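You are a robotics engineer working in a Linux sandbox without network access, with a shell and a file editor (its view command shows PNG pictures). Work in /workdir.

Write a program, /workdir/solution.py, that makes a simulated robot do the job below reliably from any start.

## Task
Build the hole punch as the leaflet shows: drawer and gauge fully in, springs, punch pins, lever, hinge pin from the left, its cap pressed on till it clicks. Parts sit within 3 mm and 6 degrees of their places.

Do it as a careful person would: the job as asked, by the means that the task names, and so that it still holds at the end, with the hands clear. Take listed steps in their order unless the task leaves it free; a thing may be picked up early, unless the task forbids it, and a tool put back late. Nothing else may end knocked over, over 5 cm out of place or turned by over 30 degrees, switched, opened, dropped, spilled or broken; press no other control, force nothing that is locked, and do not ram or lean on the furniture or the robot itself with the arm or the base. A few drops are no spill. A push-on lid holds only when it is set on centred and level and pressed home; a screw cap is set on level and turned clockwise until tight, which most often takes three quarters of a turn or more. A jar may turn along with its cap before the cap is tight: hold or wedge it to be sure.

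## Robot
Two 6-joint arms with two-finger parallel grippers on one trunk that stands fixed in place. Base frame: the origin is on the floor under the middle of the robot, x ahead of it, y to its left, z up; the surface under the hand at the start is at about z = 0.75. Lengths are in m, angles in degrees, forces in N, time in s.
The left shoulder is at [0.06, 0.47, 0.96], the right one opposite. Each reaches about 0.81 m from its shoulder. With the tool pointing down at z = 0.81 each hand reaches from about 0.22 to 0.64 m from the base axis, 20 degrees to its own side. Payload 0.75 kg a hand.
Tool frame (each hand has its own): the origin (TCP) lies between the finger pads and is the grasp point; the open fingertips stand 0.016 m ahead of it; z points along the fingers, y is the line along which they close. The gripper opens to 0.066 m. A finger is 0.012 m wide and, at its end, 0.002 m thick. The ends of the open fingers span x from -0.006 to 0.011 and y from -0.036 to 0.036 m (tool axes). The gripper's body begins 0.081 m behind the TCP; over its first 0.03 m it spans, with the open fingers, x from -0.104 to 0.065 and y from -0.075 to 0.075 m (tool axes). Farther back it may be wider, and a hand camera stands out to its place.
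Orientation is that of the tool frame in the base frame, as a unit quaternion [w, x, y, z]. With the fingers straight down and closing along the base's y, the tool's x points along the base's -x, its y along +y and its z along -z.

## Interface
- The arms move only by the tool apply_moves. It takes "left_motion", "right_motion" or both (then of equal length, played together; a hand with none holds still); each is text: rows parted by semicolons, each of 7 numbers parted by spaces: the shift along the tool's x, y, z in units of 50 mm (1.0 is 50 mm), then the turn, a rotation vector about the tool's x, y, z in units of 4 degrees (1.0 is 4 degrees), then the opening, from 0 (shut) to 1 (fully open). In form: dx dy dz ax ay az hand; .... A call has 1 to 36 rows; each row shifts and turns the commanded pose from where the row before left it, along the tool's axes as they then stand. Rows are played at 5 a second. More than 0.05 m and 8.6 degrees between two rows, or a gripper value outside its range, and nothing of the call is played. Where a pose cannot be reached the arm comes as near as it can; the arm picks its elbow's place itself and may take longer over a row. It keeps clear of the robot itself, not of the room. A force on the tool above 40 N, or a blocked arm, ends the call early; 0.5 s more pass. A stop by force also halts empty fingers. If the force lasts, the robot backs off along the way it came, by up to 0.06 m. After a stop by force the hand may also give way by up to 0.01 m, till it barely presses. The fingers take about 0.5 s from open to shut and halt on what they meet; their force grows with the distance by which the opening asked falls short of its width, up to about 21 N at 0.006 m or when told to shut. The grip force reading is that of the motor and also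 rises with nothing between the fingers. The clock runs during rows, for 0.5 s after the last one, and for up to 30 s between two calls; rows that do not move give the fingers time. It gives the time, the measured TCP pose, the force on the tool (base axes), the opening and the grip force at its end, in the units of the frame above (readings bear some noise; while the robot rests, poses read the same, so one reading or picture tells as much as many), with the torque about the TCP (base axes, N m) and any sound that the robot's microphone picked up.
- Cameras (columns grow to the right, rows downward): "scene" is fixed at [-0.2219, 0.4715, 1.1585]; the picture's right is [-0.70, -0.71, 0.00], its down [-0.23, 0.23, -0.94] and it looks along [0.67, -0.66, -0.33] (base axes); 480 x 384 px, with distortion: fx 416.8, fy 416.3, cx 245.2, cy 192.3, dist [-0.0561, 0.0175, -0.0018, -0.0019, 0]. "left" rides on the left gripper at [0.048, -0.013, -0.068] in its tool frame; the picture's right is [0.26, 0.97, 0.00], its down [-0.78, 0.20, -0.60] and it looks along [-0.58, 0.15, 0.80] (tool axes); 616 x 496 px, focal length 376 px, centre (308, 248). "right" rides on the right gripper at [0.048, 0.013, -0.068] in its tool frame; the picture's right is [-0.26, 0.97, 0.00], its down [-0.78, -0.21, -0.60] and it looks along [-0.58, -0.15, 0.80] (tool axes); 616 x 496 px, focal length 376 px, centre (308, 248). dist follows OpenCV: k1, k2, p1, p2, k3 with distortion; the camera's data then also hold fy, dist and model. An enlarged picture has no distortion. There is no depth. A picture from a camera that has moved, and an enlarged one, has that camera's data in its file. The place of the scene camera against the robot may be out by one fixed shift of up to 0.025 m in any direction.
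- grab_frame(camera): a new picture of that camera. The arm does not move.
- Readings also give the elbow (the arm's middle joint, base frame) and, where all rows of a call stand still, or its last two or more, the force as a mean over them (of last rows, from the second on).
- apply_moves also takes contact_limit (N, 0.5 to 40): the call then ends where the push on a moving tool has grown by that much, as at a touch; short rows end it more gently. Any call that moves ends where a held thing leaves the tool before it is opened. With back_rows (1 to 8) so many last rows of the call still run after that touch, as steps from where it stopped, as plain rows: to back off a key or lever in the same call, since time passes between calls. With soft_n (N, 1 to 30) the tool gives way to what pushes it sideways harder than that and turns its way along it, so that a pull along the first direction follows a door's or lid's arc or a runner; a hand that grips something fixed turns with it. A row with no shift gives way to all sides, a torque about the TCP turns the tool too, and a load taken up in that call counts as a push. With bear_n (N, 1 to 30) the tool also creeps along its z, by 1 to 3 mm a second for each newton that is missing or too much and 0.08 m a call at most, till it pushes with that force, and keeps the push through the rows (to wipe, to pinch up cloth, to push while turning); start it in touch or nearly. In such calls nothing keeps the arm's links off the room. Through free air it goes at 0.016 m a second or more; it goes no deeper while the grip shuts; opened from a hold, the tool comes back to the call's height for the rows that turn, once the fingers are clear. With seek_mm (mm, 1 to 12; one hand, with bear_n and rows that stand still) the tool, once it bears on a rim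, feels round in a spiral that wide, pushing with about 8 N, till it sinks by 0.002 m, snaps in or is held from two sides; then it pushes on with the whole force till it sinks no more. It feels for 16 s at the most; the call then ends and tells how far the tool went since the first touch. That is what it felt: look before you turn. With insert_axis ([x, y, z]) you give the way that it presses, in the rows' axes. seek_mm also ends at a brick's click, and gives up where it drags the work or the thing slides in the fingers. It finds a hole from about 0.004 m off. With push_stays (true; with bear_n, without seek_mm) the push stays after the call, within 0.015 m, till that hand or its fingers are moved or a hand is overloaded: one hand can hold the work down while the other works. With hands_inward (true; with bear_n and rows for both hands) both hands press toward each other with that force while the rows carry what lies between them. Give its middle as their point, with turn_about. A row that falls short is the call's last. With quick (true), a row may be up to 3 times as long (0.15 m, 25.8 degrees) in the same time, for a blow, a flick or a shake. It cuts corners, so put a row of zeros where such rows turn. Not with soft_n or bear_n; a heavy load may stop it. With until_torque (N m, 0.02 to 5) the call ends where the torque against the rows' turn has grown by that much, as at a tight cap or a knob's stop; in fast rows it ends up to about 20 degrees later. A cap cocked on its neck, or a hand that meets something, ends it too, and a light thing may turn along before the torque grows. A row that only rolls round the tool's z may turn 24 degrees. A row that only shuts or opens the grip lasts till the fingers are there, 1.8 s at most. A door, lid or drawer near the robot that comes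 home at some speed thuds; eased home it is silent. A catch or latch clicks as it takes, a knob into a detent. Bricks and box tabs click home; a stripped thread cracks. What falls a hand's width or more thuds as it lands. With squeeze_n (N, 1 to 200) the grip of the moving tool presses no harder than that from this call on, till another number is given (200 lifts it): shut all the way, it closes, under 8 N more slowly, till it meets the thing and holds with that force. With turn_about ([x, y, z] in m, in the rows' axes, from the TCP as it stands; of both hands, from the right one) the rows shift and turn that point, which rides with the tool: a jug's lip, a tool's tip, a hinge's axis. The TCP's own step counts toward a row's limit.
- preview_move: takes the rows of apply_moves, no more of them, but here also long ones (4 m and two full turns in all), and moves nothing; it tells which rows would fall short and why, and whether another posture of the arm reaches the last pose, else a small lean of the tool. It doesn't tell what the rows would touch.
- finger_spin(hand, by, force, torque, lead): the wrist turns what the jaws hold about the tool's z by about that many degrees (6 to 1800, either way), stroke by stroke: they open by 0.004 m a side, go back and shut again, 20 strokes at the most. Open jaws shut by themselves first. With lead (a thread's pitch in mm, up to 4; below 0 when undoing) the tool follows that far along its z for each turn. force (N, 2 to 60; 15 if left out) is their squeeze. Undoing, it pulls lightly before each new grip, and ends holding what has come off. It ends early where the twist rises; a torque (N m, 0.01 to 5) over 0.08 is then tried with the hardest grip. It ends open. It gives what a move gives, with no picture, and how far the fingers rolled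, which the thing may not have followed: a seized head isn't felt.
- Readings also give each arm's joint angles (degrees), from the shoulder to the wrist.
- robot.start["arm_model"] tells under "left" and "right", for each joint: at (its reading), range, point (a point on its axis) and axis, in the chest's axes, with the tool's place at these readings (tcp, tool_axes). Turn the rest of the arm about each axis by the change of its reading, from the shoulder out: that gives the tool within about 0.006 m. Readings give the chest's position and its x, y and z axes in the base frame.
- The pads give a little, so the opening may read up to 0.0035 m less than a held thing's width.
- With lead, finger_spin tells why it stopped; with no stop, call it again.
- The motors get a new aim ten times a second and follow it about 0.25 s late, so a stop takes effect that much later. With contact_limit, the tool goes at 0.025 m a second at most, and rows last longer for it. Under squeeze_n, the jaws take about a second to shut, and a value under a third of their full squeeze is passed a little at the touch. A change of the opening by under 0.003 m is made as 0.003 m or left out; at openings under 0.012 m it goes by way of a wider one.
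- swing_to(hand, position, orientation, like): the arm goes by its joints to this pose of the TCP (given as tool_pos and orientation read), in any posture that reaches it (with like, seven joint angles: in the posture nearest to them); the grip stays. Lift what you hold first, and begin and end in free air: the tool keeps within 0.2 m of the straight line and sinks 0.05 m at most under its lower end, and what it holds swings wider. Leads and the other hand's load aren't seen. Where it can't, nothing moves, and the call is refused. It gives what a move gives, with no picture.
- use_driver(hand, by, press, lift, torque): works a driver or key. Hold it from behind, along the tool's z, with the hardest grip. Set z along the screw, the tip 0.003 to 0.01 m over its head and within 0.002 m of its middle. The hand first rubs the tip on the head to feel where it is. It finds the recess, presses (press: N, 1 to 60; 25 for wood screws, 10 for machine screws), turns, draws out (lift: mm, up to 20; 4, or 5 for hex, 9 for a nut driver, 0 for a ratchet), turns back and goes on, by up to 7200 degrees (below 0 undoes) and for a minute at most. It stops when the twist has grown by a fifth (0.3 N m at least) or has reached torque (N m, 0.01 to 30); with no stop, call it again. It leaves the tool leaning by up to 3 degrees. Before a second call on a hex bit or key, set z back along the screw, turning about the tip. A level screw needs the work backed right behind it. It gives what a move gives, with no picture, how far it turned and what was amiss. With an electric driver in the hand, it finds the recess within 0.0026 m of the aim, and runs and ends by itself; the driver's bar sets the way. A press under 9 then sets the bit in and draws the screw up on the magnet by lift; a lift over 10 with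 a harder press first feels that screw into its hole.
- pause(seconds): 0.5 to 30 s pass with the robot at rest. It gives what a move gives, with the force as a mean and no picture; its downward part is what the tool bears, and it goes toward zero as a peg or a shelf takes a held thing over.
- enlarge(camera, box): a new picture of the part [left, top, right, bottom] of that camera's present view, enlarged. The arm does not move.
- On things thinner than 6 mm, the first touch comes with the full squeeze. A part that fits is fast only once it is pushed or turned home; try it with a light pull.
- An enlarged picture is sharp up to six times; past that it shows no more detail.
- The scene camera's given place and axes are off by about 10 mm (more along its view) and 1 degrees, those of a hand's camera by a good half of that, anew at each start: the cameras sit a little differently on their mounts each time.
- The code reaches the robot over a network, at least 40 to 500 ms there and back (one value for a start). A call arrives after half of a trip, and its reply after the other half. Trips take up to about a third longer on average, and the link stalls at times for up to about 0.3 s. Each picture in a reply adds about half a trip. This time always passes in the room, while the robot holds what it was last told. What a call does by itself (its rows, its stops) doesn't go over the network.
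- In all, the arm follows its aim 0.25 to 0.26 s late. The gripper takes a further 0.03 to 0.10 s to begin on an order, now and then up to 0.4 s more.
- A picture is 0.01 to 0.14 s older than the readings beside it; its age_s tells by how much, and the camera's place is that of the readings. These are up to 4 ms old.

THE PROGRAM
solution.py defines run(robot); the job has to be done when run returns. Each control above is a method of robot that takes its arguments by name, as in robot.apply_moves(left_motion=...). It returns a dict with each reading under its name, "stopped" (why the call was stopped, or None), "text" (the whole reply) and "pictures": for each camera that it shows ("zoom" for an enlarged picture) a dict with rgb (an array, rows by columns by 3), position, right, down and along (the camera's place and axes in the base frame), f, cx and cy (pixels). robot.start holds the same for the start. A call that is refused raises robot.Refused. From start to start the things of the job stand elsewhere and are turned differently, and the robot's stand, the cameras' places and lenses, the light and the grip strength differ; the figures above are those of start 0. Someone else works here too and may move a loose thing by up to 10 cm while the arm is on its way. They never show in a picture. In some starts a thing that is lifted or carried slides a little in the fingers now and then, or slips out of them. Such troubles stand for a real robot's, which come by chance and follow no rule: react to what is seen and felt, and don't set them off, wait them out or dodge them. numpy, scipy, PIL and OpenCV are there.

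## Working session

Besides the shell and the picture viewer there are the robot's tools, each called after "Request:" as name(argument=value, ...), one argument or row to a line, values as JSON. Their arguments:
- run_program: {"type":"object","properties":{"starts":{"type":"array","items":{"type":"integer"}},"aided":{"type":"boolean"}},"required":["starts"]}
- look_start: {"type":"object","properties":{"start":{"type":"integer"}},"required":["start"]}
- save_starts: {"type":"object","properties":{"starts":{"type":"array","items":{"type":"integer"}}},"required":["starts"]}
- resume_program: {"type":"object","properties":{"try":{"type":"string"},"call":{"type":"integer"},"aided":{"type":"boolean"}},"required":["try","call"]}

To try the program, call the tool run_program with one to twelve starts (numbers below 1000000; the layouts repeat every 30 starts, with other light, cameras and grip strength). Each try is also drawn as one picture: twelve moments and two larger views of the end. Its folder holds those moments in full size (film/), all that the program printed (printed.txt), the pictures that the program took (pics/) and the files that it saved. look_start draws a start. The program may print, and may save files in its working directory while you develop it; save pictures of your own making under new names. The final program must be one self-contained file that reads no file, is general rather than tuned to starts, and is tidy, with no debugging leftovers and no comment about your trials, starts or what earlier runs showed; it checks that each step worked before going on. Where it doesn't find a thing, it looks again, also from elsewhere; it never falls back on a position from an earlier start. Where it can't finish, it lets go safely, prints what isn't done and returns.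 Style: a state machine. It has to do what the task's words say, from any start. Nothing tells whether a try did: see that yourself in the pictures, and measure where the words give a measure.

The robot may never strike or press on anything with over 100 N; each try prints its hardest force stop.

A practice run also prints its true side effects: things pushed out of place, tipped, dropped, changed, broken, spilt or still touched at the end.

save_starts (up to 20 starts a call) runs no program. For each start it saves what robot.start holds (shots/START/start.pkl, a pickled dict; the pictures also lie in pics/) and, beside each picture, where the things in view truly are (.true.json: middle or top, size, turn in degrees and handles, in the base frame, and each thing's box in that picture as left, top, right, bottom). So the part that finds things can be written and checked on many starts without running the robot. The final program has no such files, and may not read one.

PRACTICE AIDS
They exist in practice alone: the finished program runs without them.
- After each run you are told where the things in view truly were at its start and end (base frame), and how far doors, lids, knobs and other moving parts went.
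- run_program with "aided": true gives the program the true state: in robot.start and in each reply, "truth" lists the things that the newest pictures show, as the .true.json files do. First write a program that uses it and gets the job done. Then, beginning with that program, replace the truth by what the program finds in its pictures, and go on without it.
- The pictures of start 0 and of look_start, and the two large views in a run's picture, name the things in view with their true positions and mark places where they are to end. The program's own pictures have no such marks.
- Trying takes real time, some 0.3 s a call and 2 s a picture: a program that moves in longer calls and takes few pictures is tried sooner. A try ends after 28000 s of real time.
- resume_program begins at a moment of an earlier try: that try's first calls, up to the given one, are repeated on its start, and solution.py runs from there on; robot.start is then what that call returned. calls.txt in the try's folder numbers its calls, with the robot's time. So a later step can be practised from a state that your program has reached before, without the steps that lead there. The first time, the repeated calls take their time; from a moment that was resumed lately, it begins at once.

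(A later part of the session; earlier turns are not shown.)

```bash
cd /workdir; ls; wc -l src/*; cat mk.sh res.sh o.sh; cat src/a_geometry.py src/b_shape.py src/c_models.py
```

```text
an10.py
an11.py
an12.py
an13.py
an14.py
an15.py
an16.py
an2.py
an3.py
an4.py
an5.py
an6.py
an7.py
an8.py
an9.py
ba0.py
cams0.pkl
cams6.pkl
dev.py
e1.py
e10.py
e11.py
e12.py
e13.py
e2.py
e3.py
e4.py
e5.py
e6.py
e7.py
e8.py
e9.py
f1.py
f10.py
f2.py
f3.py
f4.py
f5.py
f6.py
f7.py
f8.py
f9.py
fit1.pkl
fit2.pkl
fit3.pkl
fit4.pkl
lib0.py
lib1.py
looks.py
mk.sh
mont.py
o.sh
p1.py
pics
pm.py
pm2.py
res.sh
runs
s1.py
s2.py
s3.py
shots
show.py
solution.py
src
start0
t1.py
t_a.py
t_job.py
t_survey.py
tab.py
tab.txt
tab2.py
v1.py
v2.py
views.py
x1.py
x2.py
z_debug.py
  124 src/a_geometry.py
  156 src/b_shape.py
  186 src/c_models.py
  251 src/d_vision.py
   68 src/e_kinematics.py
   99 src/f_belief.py
  161 src/g_arm.py
  188 src/h_scene.py
  149 src/i_routes.py
  128 src/j_finder.py
   98 src/k_plans.py
  212 src/l_handling.py
   91 src/m_job.py
 1911 total
#!/bin/bash
cd /workdir; cat src/[a-y]_*.py "$@" > solution.py; python3 -c "exec(open('/workdir/solution.py').read())"
#!/bin/bash
# res.sh RUN K [extra files]: build a solution that resumes from state K of RUN
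cd /workdir; r=$1; k=$2; shift 2; ./mk.sh z_debug.py "$@"
python3 - <<P
import base64,zlib
open('solution.py','a').write("\nRESUME=%r\n"%base64.b64encode(zlib.compress(open('runs/$r/S$k.pkl','rb').read())))
P
grep "==== S$k" runs/$r/out.txt
#!/bin/bash
# o.sh RUN [L]: short log
if [ -z "$2" ]; then cut -c1-175 /workdir/runs/$1/out.txt | sed 's/ sd \[.*//' | grep -v "^\[[0-9]*\] L"; else cut -c1-175 /workdir/runs/$1/out.txt | sed 's/ sd \[.*//'; fi
"""Builds the hole punch with two arms, guided by the hand cameras.

Every thing is described by a small solid model. Its edges are fitted to the pictures, which gives
the pose of the cameras over the parts board and the pose of each part, lying or held.
Poses are 4 x 4 matrices in metres; the models are written in millimetres.
"""
import functools
import heapq
import itertools

import cv2
import numpy as np
from scipy.spatial import ConvexHull
from scipy.spatial.transform import Rotation

MM = 0.001
DEG = np.pi / 180
X, Y, Z = np.eye(3)
HANDS = ("left", "right")


# ---------------------------------------------------------------- geometry

def unit(v):
    v = np.asarray(v, float)
    return v / (np.linalg.norm(v, axis=-1, keepdims=True) + 1e-12)


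def skew(v):
    return np.array([[0, -v[2], v[1]], [v[2], 0, -v[0]], [-v[1], v[0], 0]])


def turn(vector):
    """Rotation matrix of a rotation vector."""
    angle = np.sqrt(np.dot(vector, vector))
    k = skew(vector)
    if angle < 1e-9:
        return np.eye(3) + k
    return np.eye(3) + np.sin(angle) / angle * k + (1 - np.cos(angle)) / angle ** 2 * k @ k


def turn_vector(rotation):
    return cv2.Rodrigues(np.ascontiguousarray(rotation))[0].ravel() if np.trace(rotation) < 2.99 else 0.5 * np.array(
        [rotation[2, 1] - rotation[1, 2], rotation[0, 2] - rotation[2, 0], rotation[1, 0] - rotation[0, 1]])


def turn_onto(a, b):
    """The shortest rotation that takes direction a to direction b."""
    axis = np.cross(a, b)
    return turn(unit(axis) * np.arctan2(np.linalg.norm(axis), np.dot(a, b)))


def pose(position=(0, 0, 0), rotation=None):
    m = np.eye(4)
    m[:3, 3] = position
    if rotation is not None:
        m[:3, :3] = rotation
    return m


def at(x=0.0, y=0.0, z=0.0, yaw=0.0):
    """A pose from millimetres and a turn about z in degrees."""
    return pose(np.array([x, y, z]) * MM, turn(Z * yaw * DEG))


def inverse(m):
    return pose(-m[:3, :3].T @ m[:3, 3], m[:3, :3].T)


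def moved(m, shift):
    return pose(m[:3, 3] + shift, m[:3, :3])


def apply(m, points):
    return np.asarray(points) @ m[:3, :3].T + m[:3, 3]


def stepped(m, step):
    """The pose after a shift and a turn along its own axes."""
    return m @ pose(step[:3], turn(step[3:]))


def turned_about(m, point, rotation):
    return pose(point + rotation @ (m[:3, 3] - point), rotation @ m[:3, :3])


def difference(a, b):
    """The step, along the axes of a, that leads from a to b."""
    d = inverse(a) @ b
    return np.r_[d[:3, 3], turn_vector(d[:3, :3])]


def between(a, b, share):
    return stepped(a, difference(a, b) * share)


def spread(shift_mm, turn_deg, frame=None):
    """Covariance of a pose's step, from errors along the axes of a frame given relative to that pose."""
    sigma = np.r_[np.ones(3) * shift_mm * MM, np.ones(3) * turn_deg * DEG]
    lever = np.eye(6) if frame is None else lever_of(frame)
    return lever @ np.diag(sigma ** 2) @ lever.T


def lever_of(frame):
    """Turns a small step along a frame's own axes into the same motion along the outer axes."""
    lever = np.zeros((6, 6))
    lever[:3, :3] = lever[3:, 3:] = frame[:3, :3]
    lever[:3, 3:] = skew(frame[:3, 3]) @ frame[:3, :3]
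    return lever


def size_of(step):
    """Millimetres and degrees of a step."""
    return np.linalg.norm(step[:3]) / MM, np.linalg.norm(step[3:]) / DEG


def yaw_of(direction):
    return np.arctan2(direction[1], direction[0]) / DEG


def angle_between(a, b):
    return np.arccos(np.clip(unit(a) @ unit(b), -1, 1)) / DEG


# ---------------------------------------------------------------- solid models

def circle(radius, centre=(0, 0), sides=24, phase=0.5):
    angles = (np.arange(sides) + phase) * 2 * np.pi / sides
    return np.c_[np.cos(angles), np.sin(angles)] * radius + centre


def octagon(across_flats):
    return circle(across_flats / 2 / np.cos(np.pi / 8), sides=8)


def rectangle(a, b):
    return np.array([[a[0], b[0]], [a[1], b[0]], [a[1], b[1]], [a[0], b[1]]], float)


def layer(outline, level, axis=2):
    """A flat outline placed at a level along an axis."""
    return np.insert(np.asarray(outline, float), axis, level, axis=1)


class Shape:
    """A union of convex solids with lines drawn on them; knows which of its edges a camera sees."""

    def __init__(self):
        self.corners = np.zeros((0, 3))
        self.solids, self.pieces, self.lines = [], [], []
        self.sketches = {}

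    def _add_corners(self, points):
        first = len(self.corners)
        self.corners = np.vstack([self.corners, np.asarray(points, float) * MM])
        return first

    def solid(self, points, bevel=0.0, edges=True, creases=True):
        first = self._add_corners(points)
        hull = ConvexHull(self.corners[first:])
        planes = hull.equations
        self.pieces.append(hull.points)
        self.solids.append(planes[np.unique(planes.round(5), axis=0, return_index=True)[1]])
        for face, others in enumerate(hull.neighbors if edges else []):
            for k, other in enumerate(others):
                bend = planes[face, :3] @ planes[other, :3]
                if other > face and bend < 0.9999:
                    i, j = np.delete(hull.simplices[face], k) + first
                    crease = creases and bend < 0.9
                    self.lines.append((i, j, planes[face, :3], planes[other, :3], bevel * MM * (bend < 0.9), crease, False))
        return self

    def prism(self, outline, span, axis=2, **options):
        return self.solid(np.vstack([layer(outline, level, axis) for level in span]), **options)

    def box(self, x, y, z, **options):
        return self.prism(rectangle(sorted(x), sorted(y)), z, **options)

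    def lathe(self, profile, centre=(0, 0), axis=2, sides=24, **options):
        """A convex round solid from pairs of level and radius."""
        return self.solid(np.vstack([layer(circle(r, centre, sides), level, axis) for level, r in profile]), **options)

    def draw(self, outline, level, axis=2, facing=1):
        """A closed line on a face, such as the mouth of a hole."""
        first, count = self._add_corners(layer(outline, level, axis)), len(outline)
        normal = np.eye(3)[axis] * facing
        self.lines += [(first + k, first + (k + 1) % count, normal, normal, 0.0, True, True) for k in range(count)]
        return self

    def add(self, other):
        first = self._add_corners(other.corners / MM)
        self.solids += other.solids
        self.pieces += other.pieces
        self.lines += [(line[0] + first, line[1] + first) + line[2:] for line in other.lines]
        return self

    def finish(self, spacing=0.5):
        """Samples the edges and drops those that lie within the body or on a flat seam."""
        self.planes = np.vstack(self.solids)
        self.first_plane = np.cumsum([0] + [len(s) for s in self.solids[:-1]])
        self.spacing = spacing * MM
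        self.middle = (self.corners.min(0) + self.corners.max(0)) / 2
        self.radius = np.linalg.norm(self.corners - self.middle, axis=1).max()
        i, j, n1, n2, bevel, crease, drawn = (np.array(column) for column in zip(*self.lines))
        run = self.corners[j] - self.corners[i]
        counts = np.maximum(1, np.round(np.linalg.norm(run, axis=1) / self.spacing)).astype(int)
        line = np.repeat(np.arange(len(i)), counts)
        share = np.concatenate([(np.arange(n) + 0.5) / n for n in counts])
        point = self.corners[i][line] + run[line] * share[:, None]
        n1, n2, bevel, crease, drawn = n1[line], n2[line], bevel[line], crease[line], drawn[line]
        cosine = (n1 * n2).sum(1, keepdims=True)
        along1, along2 = unit(n1 * cosine - n2), unit(n2 * cosine - n1)
        open1 = self.distance(point + (n1 * 0.05 + along1 * 0.1) * MM) > 0
        open2 = self.distance(point + (n2 * 0.05 + along2 * 0.1) * MM) > 0
        free = self.distance(point + unit(n1 + n2) * 0.1 * MM) > 0
        convex = open1 & open2 & free
        hollow = (open1 ^ open2) & ~free & crease & ~drawn
        n1, n2 = (np.where((hollow & open2)[:, None], -n1, n1), np.where((hollow & open1)[:, None], -n2, n2))
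        keep = convex | hollow | (drawn & free)
        self.line, self.share, self.ends = line[keep], share[keep], np.c_[i, j]
        self.point, self.tangent, self.n1, self.n2 = point[keep], unit(run)[line][keep], n1[keep], n2[keep]
        self.bevel, self.crease, self.flat = (bevel * convex)[keep], crease[keep], (hollow | drawn)[keep]
        self.rank = (np.arange(len(self.point)) * 0.6180339887) % 1
        self.feelers = point[np.unique(np.round(point / (4 * MM)), axis=0, return_index=True)[1]]
        return self

    def distance(self, points):
        """About how far the points are from the body; below zero inside it."""
        heights = points @ self.planes[:, :3].T + self.planes[:, 3]
        return np.maximum.reduceat(heights, self.first_plane, axis=1).min(1)

    def hides(self, eye, points, swell=0.0):
        """Tells for each point whether the body lies between it and the eye."""
        start = (self.planes[:, :3] @ eye + self.planes[:, 3] - swell).astype(np.float32)
        rate = ((points - eye) @ self.planes[:, :3].T).astype(np.float32)
        rate[np.abs(rate) < 1e-9] = 1e-9
        crossing = -start / rate
        enter = np.maximum.reduceat(np.where(rate < 0, crossing, 0), self.first_plane, axis=1)
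        leave = np.minimum.reduceat(np.where(rate > 0, crossing, 1), self.first_plane, axis=1)
        return (enter < leave).any(1)

    def edges_facing(self, eye):
        """Indices and places of the edge samples that face the eye, and which of them are outlines."""
        sight = unit(eye - self.point)
        front1, front2 = (self.n1 * sight).sum(1), (self.n2 * sight).sum(1)
        outline = (front1 * front2 < 0) & ~self.flat
        index = np.flatnonzero(outline | (self.crease & (front1 > 0.08) & (front2 > 0.08)))
        middle = unit(self.n1[index] + self.n2[index])
        side = unit(np.cross(self.tangent[index], sight[index]))
        side *= np.sign((side * middle).sum(1))[:, None]
        outward = np.where(outline[index, None], side, middle)
        inset = middle / (middle * self.n1[index]).sum(1, keepdims=True)
        place = self.point[index] + self.bevel[index, None] * (outward - inset)
        return index, place, self.point[index] + middle * 0.15 * MM, outline[index]



    def sketch(self, eye):
        """A few edge points, with their directions, as they show from about that side."""
        key = tuple(np.round(unit(eye - self.middle) * 5).astype(int))
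        if key not in self.sketches:
            index, points, probes, outline = self.edges_facing(eye)
            length = np.linalg.norm(np.cross(self.tangent[index], unit(eye - points)), axis=1) * (0.3 + 0.7 * outline)
            order = np.argsort(self.rank[index] / (length + 1e-6))[:600]
            order = order[~self.hides(eye, probes[order])][:int(np.clip(self.radius / MM, 40, 150))]
            self.sketches[key] = points[order], self.tangent[index[order]]
        return self.sketches[key]

    def gap_to(self, other, relative, within=0.03):
        """The least distance to another shape, whose pose is given in this one's frame."""
        gap = within
        for a, b, m in ((self, other, relative), (other, self, inverse(relative))):
            if np.linalg.norm(apply(m, b.middle) - a.middle) < a.radius + b.radius + within:
                points = apply(m, b.feelers)
                points = points[((points > a.corners.min(0) - within) & (points < a.corners.max(0) + within)).all(1)]
                if len(points):
                    gap = min(gap, a.distance(points).min())
        return gap


# ---------------------------------------------------------------- the things of the job

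def make_board():
    s = Shape().box((-120, 160), (-345, 345), (-12, 0), bevel=0.6)
    s.box((152, 160), (-345, 345), (0, 15.5), bevel=0.6)
    s.box((-75, 75), (-85, 85), (0, 0.6))
    s.box((101, 123), (-195, -105), (0, 17.7), bevel=0.6)
    s.box((108, 122), (-290, -266), (0, 6), bevel=0.6)
    s.box((1, 83), (253.5, 296.5), (0, 8), bevel=0.6)
    for y in (125, 175):
        s.draw(circle(3.6, (112, -y), 12), 17.7)
        s.lathe([(0, 3.5), (6, 3.5)], (105, y), sides=16)
    for y in (-303, -223):
        s.box((50, 70), (y - 4, y + 4), (0, 9.8), bevel=0.5)
        for x in (54, 63):
            s.box((x, x + 3), (y - 4, y + 4), (9.8, 12.8), bevel=0.5)
    return s.finish(1.0)


def make_base():
    s = Shape().box((-58, 58), (-61, 61), (1, 3.5), bevel=0.3).box((-58, 58), (-62, 62), (3.5, 20), bevel=1.5)
    for k in (-1, 1):
        s.box((3, 36), (k * 24, k * 46), (24, 41), bevel=0.8).box((25, 36), (k * 24, k * 46), (20, 25), bevel=0.8)
        s.lathe([(41, 8.9), (44.7, 8.9)], (14, k * 35)).draw(circle(7.2, (14, k * 35)), 44.71)
        s.box((29, 58), (k * 52, k * 56), (20, 87), bevel=0.8).box((29, 58), (k * 45, k * 52), (61, 67), bevel=0.8)
        for x in ((29, 33.5), (54.5, 58)):
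            s.box(x, (k * 45, k * 52), (67, 72.7), bevel=0.8)
        s.draw(circle(3.2, (44, 78), 16), k * 56, 1, k).draw(circle(3.2, (44, 78), 16), k * 52, 1, -k)
    s.draw(rectangle((-2, 30), (5, 16.2)), -62, 1, -1).draw(rectangle((-40, -28), (8.4, 16.2)), 62, 1, 1)
    return s.finish()


def make_drawer():
    s = Shape().box((0, 120), (-15.35, 15.35), (0, 10.5), bevel=0.8).draw(rectangle((2, 118), (-13.35, 13.35)), 10.5)
    return s.box((-2.5, 0), (-18, 18), (0, 15), bevel=0.8).box((-16.5, -2.5), (-7, 7), (0, 17.8), bevel=1.5).finish()


def make_gauge():
    return Shape().box((0, 100), (-5.65, 5.65), (0, 7.3), bevel=0.6).box((-12, 0), (-9.2, 9.2), (0, 22.7), bevel=1.5).finish()


def make_spring():
    return Shape().lathe([(0, 6.35), (17.4, 6.35)], bevel=0.7).draw(circle(4.7), 17.4).finish()


def make_pin():
    return Shape().lathe([(0, 7), (7, 7)]).lathe([(-34.5, 3), (0, 3)]).finish()


def make_lever():
    s = Shape().lathe([(-51.5, 6.8), (51.5, 6.8)], axis=1).box((-9.8, 9.8), (-51.5, 51.5), (-10.8, -5.3), bevel=0.6)
    wings = [(x, k * y) for x, y in ((-9, 44.1), (-43, 44.1), (-53.6, 25.3)) for k in (-1, 1)]
    corner = circle(8.7, (-91, 16.6), 16, 0)[4:9]
    handle = np.vstack([corner, corner * [1, -1], [(-52, 25.3), (-52, -25.3)]])
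    s.prism(wings, (-10.8, -7), bevel=0.6).prism(handle, (-10.8, -7), bevel=0.6)
    for k in (-1, 1):
        s.box((-91.5, -4), (k * 21, k * 24), (-7, 0), bevel=0.6).draw(circle(2.9, sides=16), k * 51.5, 1, k)
    return s.finish()


def make_hinge_pin():
    s = Shape().lathe([(-11.8, 5.4), (-11, 6.2), (0, 6.2)], axis=0)
    return s.lathe([(0, 2.5), (122, 2.5), (124.5, 1.2)], axis=0, creases=False).draw(circle(1.2, sides=8), 124.5, 0).finish()


def make_cap():
    return Shape().lathe([(-14.3, 6.2), (0, 6.2)], axis=0).draw(circle(3.2, sides=8), 0, 0).finish()


def make_leaflet():
    return Shape().prism([(172, -12), (385, 255), (400, 255), (400, -12)], (-260, 260), axis=1).finish(8)


@functools.lru_cache(maxsize=200)
def make_fingers(gap_mm, whole_hand=False):
    """The fingers in the tool's frame; the whole hand has the gripper's body and the camera as well."""
    s = Shape()
    for k in (-1, 1):
        def sides(z):
            return k * (gap_mm / 2 + 0.08 + 0.0974 * (16 - z)), k * (gap_mm / 2 + 1.8 + 0.4365 * (16 - z))

        s.solid([(x, y, z) for z in (16, -38) for x in (-0.9 - 0.357 * (16 - z), 9.1 + 0.193 * (16 - z)) for y in sides(z)])
        s.lines = [line for line in s.lines if s.corners[list(line[:2]), 2].max() > 0 or whole_hand]
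        knee = [(19.5, -38), (12.5, -39)] + list(circle(8.5, (18, -48.84), 16)[[2, 1, 0, 15, 14, 13, 12]])
        s.solid([(x, y, z) for x, z in knee for y in (sides(z)[0], sides(-38)[1])], edges=whole_hand)
        s.box((-20, 20), (k * (gap_mm / 2 + 7), sides(-38)[1]), (-81, -38 if whole_hand else -57), edges=whole_hand)
    if whole_hand:
        s.box((-30, 45), (-75, 75), (-190, -81)).box((-104, 65), (-45, 45), (-150, -81)).box((32, 64), (-30, 30), (-81, -60))
    return s.finish(3 if whole_hand else 0.5)


BOARD, BASE, LEAFLET = make_board(), make_base(), make_leaflet()
TABLE = Shape().box((-400, 600), (-800, 800), (-40, -12)).finish(100)


class Grip:
    """A way to hold a part: the point between the fingertips, the closing line and the way of the fingers.

    With no width it is a way to push the part with the edge of the shut fingertips.
    """
    PINCH, NAIL = np.array([4, 0, 12]) * MM, np.array([-0.9, 0, 16]) * MM

    def __init__(self, point, closing, approach, width, leans, cost=0.0, for_fitting=True):
        self.point, self.closing, self.approach = np.array(point) * MM, unit(closing), unit(approach)
        self.width, self.leans, self.cost, self.for_fitting = width * MM, leans, cost, for_fitting
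        self.touch = self.PINCH if width else self.NAIL

    def tool(self, lean):
        """The tool's pose in the part's frame, leaning toward its camera by so many degrees."""
        axes = np.c_[np.cross(self.closing, self.approach), self.closing, self.approach] @ turn(Y * -lean * DEG)
        return pose(self.point - axes @ self.touch, axes)


class Kind:
    """A sort of part: its shape, the ways it can lie and the ways it can be held. Round ones have an axis."""

    def __init__(self, shape, weight_centre, undersides, grips, axis=None):
        self.shape, self.grips, self.axis = shape, grips, axis
        self.centre = np.array(weight_centre) * MM
        self.rests = [self._resting(unit(down)) for down in undersides]
        self.long = shape.radius > 0.04

    def _resting(self, down):
        """The pose in which the part lies on that side, its weight's centre over the origin."""
        planes = ConvexHull(self.shape.corners).equations
        depth = -(planes[:, :3] @ self.centre + planes[:, 3])
        face = np.argmax(planes[:, :3] @ down / depth)
        normal = planes[face, :3]
        rotation = turn(X * np.pi) @ turn_onto(normal, Z) if normal[2] > 0.5 else turn_onto(normal, -Z)
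        return pose(Z * depth[face] - rotation @ self.centre, rotation)

    def spins(self):
        """The turns about its axis that leave a part looking the same."""
        return [np.eye(4)] if self.axis is None else [pose(rotation=turn(self.axis * a * DEG)) for a in range(0, 360, 15)]

    def levelled(self, place):
        """The same pose of a round part, spun so that its y lies level."""
        side = np.cross(Z, place[:3, :3] @ (Z if self.axis is None else self.axis))
        if self.axis is None or np.linalg.norm(side) < 0.2:
            return place
        local = place[:3, :3].T @ unit(side)
        return place @ pose(rotation=turn(self.axis * np.arctan2(np.cross(Y, local) @ self.axis, local @ Y)))


def both_ways(point, closing, approach, width, leans, **options):
    return [Grip(point, closing * k, approach, width, leans, **options) for k in (1, -1)]


USUAL_LEANS, ANY_LEAN = (20, 28, 12, 36), (0, 15, -15, 30)
DRAWER = Kind(make_drawer(), (48, 0, 4), [-Z, Z, Y, -Y],
              [Grip((72, 0, 7.5), Y, -Z, 30.7, USUAL_LEANS)] + both_ways((50, 0, 7.5), Y, -Z, 30.7, ANY_LEAN, for_fitting=False))
GAUGE = Kind(make_gauge(), (25, 0, 7), [-Z, Y, -Y],
             [Grip((64, 0, 6.8), Y, -Z, 11.3, USUAL_LEANS)] + both_ways((28, 0, 6.8), Y, -Z, 11.3, ANY_LEAN, for_fitting=False))
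SPRING = Kind(make_spring(), (0, 0, 9), [-Z, X], [Grip((0, 0, 11.5), Y, -Z, 13, USUAL_LEANS + (5, -45, -52))], axis=Z)
PIN = Kind(make_pin(), (0, 0, -7), [-Z, X, Z], [Grip((0, 0, 3), Y, -Z, 14, USUAL_LEANS + (5, -15, -30, -45, -52))], axis=Z)
LEVER = Kind(make_lever(), (-25, 0, -6), [-Z], both_ways((-27, 0, -0.5), Y, -Z, 48, (12, 20, 4, 28, -10, -20)))
HINGE_PIN = Kind(make_hinge_pin(), (30, 0, 0), [-Z],
                 [Grip((-7, 0, -1), Y, -Z, 12, USUAL_LEANS)] + both_ways((30, 0, 0), Y, -Z, 5, ANY_LEAN, for_fitting=False), axis=X)
CAP = Kind(make_cap(), (-7, 0, 0), [-Z, X, -X], [Grip((-9, 0, 0.5), Y, -Z, 12, USUAL_LEANS)], axis=X)


class Seat:
    """A part's place on the base and its way in. Distances are millimetres short of the place."""

    def __init__(self, kind, place, way, tip, mouths, let_go, push=None):
        self.kind, self.pose, self.way, self.tip = kind, place, way, np.array(tip) * MM
        self.mouths, self.let_go, self.push = np.array(mouths) * MM, let_go * MM, push

    def short(self, distance):
        return moved(self.pose, -self.way * distance)


LOW_PUSH, FLAT_PUSH = (32, 27, 38, 23), (70, 60, 50, 40, 30)
SEATS = {
    "drawer": Seat(DRAWER, at(14, -62, 5.4, 90), Y, (120, 0, 5), [120], 88, Grip((-16.5, 0, 9), Y, -Z, 0, LOW_PUSH)),
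    "gauge": Seat(GAUGE, at(-34, 62, 8.6, -90), -Y, (100, 0, 3.6), [100], 77, Grip((-12, 0, 7), Y, -Z, 0, LOW_PUSH)),
    "left spring": Seat(SPRING, at(14, 35, 41), -Z, (0, 0, 0), [3.7], 0.3),
    "right spring": Seat(SPRING, at(14, -35, 41), -Z, (0, 0, 0), [3.7], 0.3),
    "left pin": Seat(PIN, at(14, 35, 59), -Z, (0, 0, -34.5), [34.5, 16.5], 2),
    "right pin": Seat(PIN, at(14, -35, 59), -Z, (0, 0, -34.5), [34.5, 16.5], 2),
    "lever": Seat(LEVER, at(44, 0, 78), -Z, (0, 0, -10), [19.8, 5.5], 0.3),
    "hinge pin": Seat(HINGE_PIN, at(44, 56, 78, -90), -Y, (124.5, 0, 0), [124.5, 120, 16.5], 1, Grip((-11.8, 0, 0), Y, -Z, 0, FLAT_PUSH)),
    "cap": Seat(CAP, at(44, -56.5, 78, 90), Y, (0, 0, 0), [12], 0, Grip((-14.3, 0, 0), Y, -Z, 0, FLAT_PUSH)),
}
```

```bash
cd /workdir; cat src/d_vision.py src/e_kinematics.py src/f_belief.py
```

```text
# ---------------------------------------------------------------- pictures and fitting

class View:
    """One picture with the camera's pose and the things that may stand in the way."""

    def __init__(self, picture, camera=None):
        self.rgb = picture["rgb"]
        self.f, self.centre = picture["f"], np.array([picture["cx"], picture["cy"]]) - 0.5
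        self.size = np.array(self.rgb.shape[1::-1])
        self.camera = camera
        self.screens, self.hands = [], []
        self.smooth = cv2.GaussianBlur(np.sqrt(self.rgb.astype(np.float32) + 12) * 20, (0, 0), 0.8)
        slope = np.linalg.norm(self.smooth[::4, 2::4] - self.smooth[::4, :-2:4], axis=2) / 2
        self.grain = max(0.7, np.median(slope[slope > 0.05]))

    def project(self, points):
        """Pixels of points in the camera's frame."""
        return points[..., :2] / np.maximum(points[..., 2:], 1e-3) * self.f + self.centre

    def pixels(self, points):
        return self.project(apply(inverse(self.camera), points))

    def within(self, pixels, margin=3):
        return ((pixels > margin) & (pixels < self.size - 1 - margin)).all(-1)

    def on_plane(self, pixels, height):
        """Where the rays through the pixels meet a level plane."""
        rays = np.insert((np.asarray(pixels, float) - self.centre) / self.f, 2, 1, axis=-1) @ self.camera[:3, :3].T
        return self.camera[:3, 3] + rays * (height - self.camera[2, 3]) / np.minimum(rays[..., 2:], -1e-3)

    def sample(self, pixels):
        flat = pixels.reshape(len(pixels), -1, 2).astype(np.float32)
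        values = cv2.remap(self.smooth, flat, None, cv2.INTER_LINEAR, borderMode=cv2.BORDER_REPLICATE)
        return values.reshape(pixels.shape[:-1] + (3,))

    def hidden(self, points):
        hidden = np.zeros(len(points), bool)
        for shape, place, swell in self.screens if len(points) else []:
            back = inverse(place)
            hidden |= shape.hides(apply(back, self.camera[:3, 3]), apply(back, points), swell)
        return hidden

    def contrast(self, pixels, normals, reach):
        """Edge strength, in units of the grain, along the normals at each pixel from -reach to reach."""
        across = np.arange(-reach - 1, reach + 2)[None, :, None, None] * normals[:, None, None]
        along = np.array([-1.5, 0, 1.5])[None, None, :, None] * (normals[:, ::-1] * [1, -1])[:, None, None]
        profile = self.sample(pixels[:, None, None] + across + along).mean(2)
        return np.linalg.norm(profile[:, 2:] - profile[:, :-2], axis=2) / 2 / self.grain


class Edges:
    """The edge samples of a shape that one view shows, and how they move with the shape's pose."""

    def __init__(self, view, shape, place, step=5.0, most=450):
        relative = inverse(view.camera) @ place
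        eye = inverse(relative)[:3, 3]
        index, points, probes, outline = shape.edges_facing(eye)
        local = apply(relative, points)
        pixels = view.project(local)
        run = view.project(local + shape.tangent[index] @ relative[:3, :3].T * shape.spacing) - pixels
        length = np.linalg.norm(run, axis=1) * view.within(pixels) * (local[:, 2] > 0.02)
        step = max(step, length.sum() / (2.5 * most))
        keep = np.flatnonzero(shape.rank[index] < length / step)
        keep = keep[~shape.hides(eye, probes[keep])]
        keep = keep[~view.hidden(apply(place, probes[keep]))]
        if len(keep) > most:
            keep = keep[np.linspace(0, len(keep) - 1, most).astype(int)]
        self.view, self.count = view, len(keep)
        self.index, self.points, self.pixels, self.outline = index[keep], points[keep], pixels[keep], outline[keep]
        self.normals = unit(run[keep])[:, ::-1] * [1, -1]
        local = local[keep]
        inward = -(self.normals * local[:, :2]).sum(1) / local[:, 2]
        self.gradient = np.c_[self.normals, inward] * view.f / local[:, 2:] @ relative[:3, :3]
        self.jacobian = np.c_[self.gradient, np.cross(self.points, self.gradient)]

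    def peaks(self, reach):
        """Offsets and merits of the picture's edges along each sample's normal."""
        strength = self.view.contrast(self.pixels, self.normals, reach + 1)
        before, here, after = strength[:, :-2], strength[:, 1:-1], strength[:, 2:]
        peak = (here >= before) & (here > after) & (here > 1.6)
        rival = cv2.dilate(strength.astype(np.float32), np.ones((1, 7), np.uint8))[:, 1:-1]
        offsets = np.arange(-reach, reach + 1) + peak * 0.5 * (before - after) / np.minimum(before - 2 * here + after, -1e-6)
        return offsets, peak * (here ** 2 / (here ** 2 + 12)) * (here / (rival + 1e-6))


def nearest_peaks(offsets, merits, expected, width):
    """The best edge near each expected offset, and its merit less the distance."""
    worth = merits * np.exp(-0.5 * ((offsets - expected[:, None]) / width) ** 2)
    best = worth.argmax(1)
    rows = np.arange(len(best))
    return offsets[rows, best], worth[rows, best]


class Fit:
    """A pose found in pictures: how sure it is, and which share of the expected edges was there."""

    def __init__(self, place, covariance, support=0.0, count=0):
        self.pose, self.covariance, self.support, self.count = place, covariance, support, count


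def gather_edges(sights, place, reach, most=450):
    groups = [Edges(view, shape, place, most=most // len(sights) + 40) for view, shape in sights]
    groups = [group for group in groups if group.count]
    if sum(group.count for group in groups) < 6:
        return None
    offsets, merits = (np.vstack(part) for part in zip(*(group.peaks(reach) for group in groups)))
    return np.vstack([group.jacobian for group in groups]), offsets, merits


def best_start(jacobian, offsets, merits, covariance, tries):
    """Lets many poses drawn from the covariance slide onto the edges, and gives the best one's step."""
    reach = offsets.shape[1] // 2
    grid = np.arange(-reach, reach + 1)
    values, vectors = np.linalg.eigh(covariance)
    root = vectors * np.sqrt(np.maximum(values, 1e-18))
    basis = jacobian @ root
    draws = np.random.default_rng(0).normal(size=(tries, 6)) * np.linspace(0, 1.5, tries)[:, None] ** 0.5
    rows = np.arange(len(basis))
    for width in (reach / 4 + 1, reach / 8 + 1, 1.5, 1.0):
        worth = merits[:, None, :] * np.exp(-0.5 * ((offsets[:, None, :] - grid[None, :, None]) / width) ** 2)
        aim, weight = np.take_along_axis(offsets, worth.argmax(2), 1), worth.max(2)
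        for _ in range(3):
            shift = draws @ basis.T
            cell = np.clip(np.round(shift).astype(int) + reach, 0, 2 * reach)
            w = weight[rows, cell] * (np.abs(shift) < reach + 1)
            normal = np.einsum("kn,ni,nj->kij", w, basis, basis, optimize=True) / (4 * width ** 2) + np.eye(6)
            draws = np.linalg.solve(normal, ((w * aim[rows, cell]) @ basis / (4 * width ** 2))[..., None])[..., 0]
    shift = draws @ basis.T
    cell = np.clip(np.round(shift).astype(int) + reach, 0, 2 * reach)
    score = (weight[rows, cell] * (np.abs(shift) < reach + 1)).sum(1) - (draws ** 2).sum(1) * (0.3 + len(rows) / 300)
    return root @ draws[score.argmax()]


def fit_shape(sights, guess, covariance, start=None, scatter=None):
    """Fits a shape's edges to its views, held to the guess by the covariance of its step."""
    place, scatter = guess if start is None else start, covariance if scatter is None else scatter
    stiffness = np.linalg.inv(covariance)
    found = gather_edges(sights, place, 1, 100)
    if found is None:
        return Fit(guess, covariance)
    wander = np.percentile(np.sqrt(np.einsum("ni,ij,nj->n", found[0], scatter, found[0])), 80)
    if wander > 1:
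        found = gather_edges(sights, place, int(np.clip(2.5 * wander, 5, 40)), 200) or found
        place = stepped(place, best_start(*found, scatter, int(np.clip(25 * wander, 40, 200))))
    for width in (2.5, 1.5, 1.0):
        found = gather_edges(sights, place, 6)
        if found is None:
            return Fit(guess, covariance)
        jacobian, offsets, merits = found
        step, pull = np.zeros(6), difference(guess, place)
        for _ in range(5):
            aim, weight = nearest_peaks(offsets, merits, jacobian @ step, width)
            weighted = jacobian * (weight / (3 * width ** 2))[:, None]
            normal = weighted.T @ jacobian + stiffness
            step = np.linalg.solve(normal, weighted.T @ aim - stiffness @ pull)
        place = stepped(place, step)
    support = nearest_peaks(offsets, merits, jacobian @ step, 1.3)[1].mean()
    return Fit(place, np.linalg.inv(normal), support, len(jacobian))


class Evidence:
    """For each pixel and edge direction, how much it speaks for a new thing's edge being there."""
    BINS = 8

    def __init__(self, view, known, slack):
        dx, dy = (cv2.Sobel(view.smooth, cv2.CV_32F, i, 1 - i, scale=1 / 8) for i in (1, 0))
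        xx, yy, xy = (dx * dx).sum(2), (dy * dy).sum(2), (dx * dy).sum(2)
        angle = 0.5 * np.arctan2(2 * xy, xx - yy)
        strength = np.sqrt((xx + yy + np.hypot(xx - yy, 2 * xy)) / 2) / np.float32(view.grain)
        grid = np.dstack(np.meshgrid(*(np.arange(n, dtype=np.float32) for n in view.size)))
        across = np.dstack([np.cos(angle), np.sin(angle)])
        for side in (-1, 1):
            strength_beside = cv2.remap(strength, grid + side * across, None, cv2.INTER_LINEAR)
            angle[strength < strength_beside] = np.nan
        merit = (strength > 1.6) * strength ** 2 / (strength ** 2 + 12)
        blind = np.zeros((self.BINS,) + merit.shape, np.uint8)
        for shape, place in known:
            edges = Edges(view, shape, place, 2.0, 4000)
            column, row = np.round(edges.pixels).astype(int).T
            for shift in (-0.5, 0.5):
                blind[self.bin_of(edges.normals, shift), row, column] = 1
        covered = self.cover(view)
        disc = cv2.getStructuringElement(cv2.MORPH_ELLIPSE, (2 * slack + 1,) * 2)
        self.view, self.maps = view, np.zeros(blind.shape, np.float32)
        for k in range(self.BINS):
            unknown = ~(cv2.dilate(blind[k], np.ones((5, 5), np.uint8)) | covered).astype(bool)
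            mine = (merit * unknown * (np.cos(2 * (angle - k * np.pi / self.BINS)) > 0.8)).astype(np.float32)
            near = cv2.GaussianBlur(cv2.dilate(mine, disc), (0, 0), 0.3 + slack / 3)
            self.maps[k] = (near - np.maximum(0.25, cv2.blur(near, (41, 41)))) * unknown
        self.maps[:, [0, -1]] = self.maps[:, :, [0, -1]] = 0

    @staticmethod
    def cover(view):
        covered = np.zeros(view.size[::-1], np.uint8)
        for shape, place, _ in view.hands:
            for corners in shape.pieces:
                local = apply(inverse(view.camera) @ place, corners)
                if (local[:, 2] > 0.005).sum() > 2:
                    pixels = np.clip(view.project(local[local[:, 2] > 0.005]), -9999, 9999).astype(np.int32)
                    cv2.fillConvexPoly(covered, cv2.convexHull(pixels), 1)
        return cv2.dilate(covered, np.ones((9, 9), np.uint8))

    def bin_of(self, normals, shift=0.0):
        return np.round(np.arctan2(normals[:, 1], normals[:, 0]) / np.pi * self.BINS + shift).astype(int) % self.BINS

    def scores(self, shape, place, shifts):
        """The mean evidence along the shape's edges, for the pose shifted in many ways."""
        view = self.view
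        relative = inverse(view.camera) @ place
        if not view.within(view.project(apply(relative, shape.middle)), -60):
            return np.zeros(len(shifts))
        points, tangents = shape.sketch(inverse(relative)[:3, 3])
        local = apply(relative, points)
        run = view.project(local + tangents @ relative[:3, :3].T * MM) - view.project(local)
        spots = local.astype(np.float32).T[:, None] + (shifts @ view.camera[:3, :3]).astype(np.float32).T[:, :, None]
        scale = np.float32(view.f) / np.maximum(spots[2], 0.01)
        column, row = (np.clip(spots[k] * scale + np.float32(view.centre[k] + 0.5), 0, view.size[k] - 1).astype(np.int32) for k in (0, 1))
        return self.maps.ravel()[(self.bin_of(run[:, ::-1] * [1, -1]) * view.size[1] + row) * view.size[0] + column].mean(1)


def search(evidences, shape, rests, yaws, region, step, count=6):
    """The best poses of a shape that rests within a region of the board, given as spans of x and y."""
    cells = np.arange(-7, 8) * step
    shifts = np.array([(x, y, 0) for x in cells for y in cells])
    tiles = itertools.product(*(np.arange(low + 7 * step, high + 7 * step, 15 * step) for low, high in region))
    found = []
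    for tile, rest, yaw in itertools.product(list(tiles), rests, yaws):
        place = pose([*tile, 0], turn(Z * yaw * DEG)) @ rest
        scores = sum(evidence.scores(shape, place, shifts) for evidence in evidences)
        found.append((scores.max(), moved(place, shifts[scores.argmax()])))
    best = []
    for score, place in sorted(found, key=lambda entry: -entry[0])[:400]:
        ends = apply(place, shape.corners)
        if len(best) < count and all(np.abs(ends - apply(other, shape.corners)).max() > 4 * step for _, other in best):
            best.append((score, place))
    return best


def fit_fingers(sights, guess, covariance):
    """Searches for the fingers in views of several openings, all round where they are expected."""
    cells = np.arange(-14, 15) * MM
    shifts = np.array(list(itertools.product(cells, cells, cells * 2))) @ sights[0][0].camera[:3, :3].T
    scores = sum(Evidence(view, [], 3).scores(shape, guess, shifts) for view, shape in sights)
    fits = []
    for _ in range(8):
        shift = shifts[scores.argmax()]
        scores[np.linalg.norm(shifts - shift, axis=1) < 3.5 * MM] = -np.inf
        fits.append(fit_shape(sights, guess, covariance, moved(guess, shift), spread(1.0, 0.7)))
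    return max(fits, key=lambda fit: fit.support)


# ---------------------------------------------------------------- kinematics of one arm

UPPER_ARM, FOREARM, WRIST_TO_TCP = 0.30585, 0.3, 0.1997
ELBOW_KINK = 11.27 * DEG
JOINT_LOW = np.array([-170, -100, 24, -170, 10, -171]) * DEG
JOINT_HIGH = np.array([170, 67, 174, 170, 121, 171]) * DEG


def turns(axis, angles):
    """Rotation matrices about a coordinate axis for an array of angles."""
    k = skew(axis)
    return np.eye(3) + np.sin(angles)[..., None, None] * k + (1 - np.cos(angles))[..., None, None] * (k @ k)


def chain(joints):
    """Elbow, wrist and tool pose, from the shoulder, for any array of joint angles."""
    q = np.moveaxis(np.asarray(joints), -1, 0)
    swivel = turns(Z, q[0])
    elbow = (swivel @ turns(Y, q[1] + ELBOW_KINK))[..., 2] * UPPER_ARM
    forearm = swivel @ turns(Y, q[1] + q[2])
    wrist = elbow + forearm[..., 2] * FOREARM
    tool = np.zeros(q.shape[1:] + (4, 4))
    tool[..., :3, :3] = forearm @ turns(Z, q[3]) @ turns(Y, q[4]) @ turns(Z, q[5])
    tool[..., :3, 3] = wrist + tool[..., :3, 2] * WRIST_TO_TCP
    tool[..., 3, 3] = 1
    return elbow, wrist, tool


def forward(joints):
    return chain(joints)[2]


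def backward(tool):
    """Joint angles, elbow up, for any array of tool poses from the shoulder."""
    wrist = tool[..., :3, 3] - tool[..., :3, 2] * WRIST_TO_TCP
    swivel = np.arctan2(wrist[..., 1], wrist[..., 0])
    span = np.linalg.norm(wrist, axis=-1)
    bend = np.arccos(np.clip((span ** 2 - UPPER_ARM ** 2 - FOREARM ** 2) / (2 * UPPER_ARM * FOREARM), -1, 1))
    upper = np.arccos(wrist[..., 2] / span) - np.arctan2(FOREARM * np.sin(bend), UPPER_ARM + FOREARM * np.cos(bend))
    hand = np.swapaxes(turns(Z, swivel) @ turns(Y, upper + bend), -1, -2) @ tool[..., :3, :3]
    return np.stack([swivel, upper - ELBOW_KINK, bend + ELBOW_KINK, np.arctan2(hand[..., 1, 2], hand[..., 0, 2]),
                     np.arccos(np.clip(hand[..., 2, 2], -1, 1)), np.arctan2(hand[..., 2, 1], -hand[..., 2, 0])], -1)


def joint_twists(joints):
    """How each joint moves the tool, as columns of steps along the tool's axes."""
    nudged = forward(joints + np.vstack([np.zeros(6), np.eye(6) * 1e-6]))
    return np.array([difference(nudged[0], tool) for tool in nudged[1:]]).T / 1e-6


def joint_margin(joints):
    """Degrees left to the nearest joint limit."""
    return np.minimum(joints - JOINT_LOW, JOINT_HIGH - joints).min(-1) / DEG


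def sag_and_friction(joints):
    """How far each joint's aim has to lead to bear the arm's weight, and to overcome its friction."""
    elbow, wrist, tool = chain(joints)
    upper, fore, hand = ((p[..., 0] * np.cos(joints[..., 0]) + p[..., 1] * np.sin(joints[..., 0]))
                         for p in (elbow, wrist, tool[..., :3, 3]))
    on_shoulder = 7.75 * upper + 8.25 * fore + 4.5 * hand
    on_elbow = on_shoulder - 20.5 * upper
    sag, friction = np.zeros(joints.shape), np.zeros(joints.shape) + [0.29, 0.15, 0.38, 0.15, 0.15, 0.27]
    sag[..., 1], sag[..., 2], sag[..., 4] = -0.13 - 0.133 * on_shoulder, -0.146 * on_elbow, -0.06
    friction[..., 1] += 0.079 * on_shoulder
    return sag * DEG, friction * DEG


# ---------------------------------------------------------------- what is known about all poses

class Belief:
    """A Kalman filter over a tree of poses. The root is the parts board, its origin under the punch."""

    def __init__(self):
        self.local, self.parent, self.slot = {}, {}, {}
        self.offsets, self.readings = {}, {}
        self.covariance = np.zeros((0, 0))

    def put(self, name, parent, local, covariance):
        """Enters a pose, or starts it afresh."""
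        if name not in self.slot:
            self.slot[name] = slice(len(self.covariance), len(self.covariance) + 6)
            self.covariance = np.pad(self.covariance, (0, 6))
        self.local[name], self.parent[name] = local, parent
        slot = self.slot[name]
        self.covariance[slot], self.covariance[:, slot] = 0, 0
        self.covariance[slot, slot] = covariance

    def put_arm(self, hand, shoulder, joints, mount):
        self.put(f"{hand} shoulder", "stand", shoulder, spread(4, 0.7))
        self.put(f"{hand} joints", f"{hand} shoulder", forward(joints), np.diag((np.array([2, 2, 2, 4, 4, 4]) * DEG) ** 2))
        self.put(hand, f"{hand} joints", np.eye(4), PLAY)
        self.put(f"{hand} camera", hand, mount, spread([4, 4, 8], 0.7))
        self.offsets[f"{hand} joints"], self.readings[f"{hand} joints"] = np.zeros(6), joints

    def read_joints(self, hand, joints):
        """Follows an arm. What the readings miss fades and grows anew as the joints travel."""
        name, slot = f"{hand} joints", self.slot[hand]
        kept = np.exp(-np.linalg.norm(joints - self.readings[name]) / PLAY_SPAN)
        self.readings[name], self.local[name] = joints, forward(joints + self.offsets[name])
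        self.local[hand] = between(np.eye(4), self.local[hand], kept)
        self.covariance[slot] *= kept
        self.covariance[:, slot] *= kept
        self.loosen(hand, PLAY * (1 - kept ** 2))

    def loosen(self, name, covariance):
        self.covariance[self.slot[name], self.slot[name]] += covariance

    def world(self, name):
        return np.eye(4) if name is None else self.world(self.parent[name]) @ self.local[name]

    def joints_for(self, hand, tool):
        """The joint readings at which the tool truly has this pose; takes arrays of poses too."""
        return backward(inverse(self.world(f"{hand} shoulder")) @ tool @ inverse(self.local[hand])) - self.offsets[f"{hand} joints"]

    def tool_at(self, hand, joints):
        return self.world(f"{hand} shoulder") @ forward(joints + self.offsets[f"{hand} joints"]) @ self.local[hand]

    def _sway(self, name, seen_from):
        """How a pose moves, along its own axes and against another one, with each unknown."""
        sway, back = np.zeros((6, len(self.covariance))), inverse(self.world(name))
        for link, sign in ((name, 1), (seen_from, -1)):
            while link is not None:
                twists = joint_twists(self.readings[link] + self.offsets[link]) if link in self.offsets else np.eye(6)
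                sway[:, self.slot[link]] += sign * lever_of(back @ self.world(link)) @ twists
                link = self.parent[link]
        return sway

    def doubt(self, name, seen_from=None):
        sway = self._sway(name, seen_from)
        return sway @ self.covariance @ sway.T

    def correct(self, name, seen_from, place, covariance, prior):
        """Takes in a pose and its covariance that were found, against another pose, from that prior."""
        sway, weight = self._sway(name, seen_from), np.linalg.inv(prior)
        gain = self.covariance @ sway.T @ weight
        relative = inverse(self.world(seen_from)) @ place
        slack = (np.eye(6) - sway @ gain) @ difference(self.world(name), place)
        for share in (0, 1, 1):
            step = gain @ (difference(self.world(name), self.world(seen_from) @ relative) - share * slack)
            for link, slot in self.slot.items():
                if link in self.offsets:
                    self.offsets[link] = self.offsets[link] + step[slot]
                    self.local[link] = forward(self.readings[link] + self.offsets[link])
                else:
                    self.local[link] = stepped(self.local[link], step[slot])
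        self.covariance -= gain @ (prior - covariance) @ gain.T
        self.covariance = (self.covariance + self.covariance.T) / 2

    def assume(self, name, seen_from, place, covariance):
        """Takes in what follows from a touch: the pose is there, within that covariance."""
        prior = self.doubt(name, seen_from) + spread(0.01, 0.01)
        trust = prior @ np.linalg.inv(prior + covariance)
        now = self.world(name)
        self.correct(name, seen_from, stepped(now, trust @ difference(now, place)), prior - trust @ prior, prior)

    def attach(self, name, parent):
        """From now on the pose rides with another one."""
        change, slot = np.eye(len(self.covariance)), self.slot[name]
        change[slot] = self._sway(name, parent)
        self.local[name], self.parent[name] = inverse(self.world(parent)) @ self.world(name), parent
        self.covariance = change @ self.covariance @ change.T


PLAY, PLAY_SPAN = spread(0.9, 0.25), 30 * DEG
```

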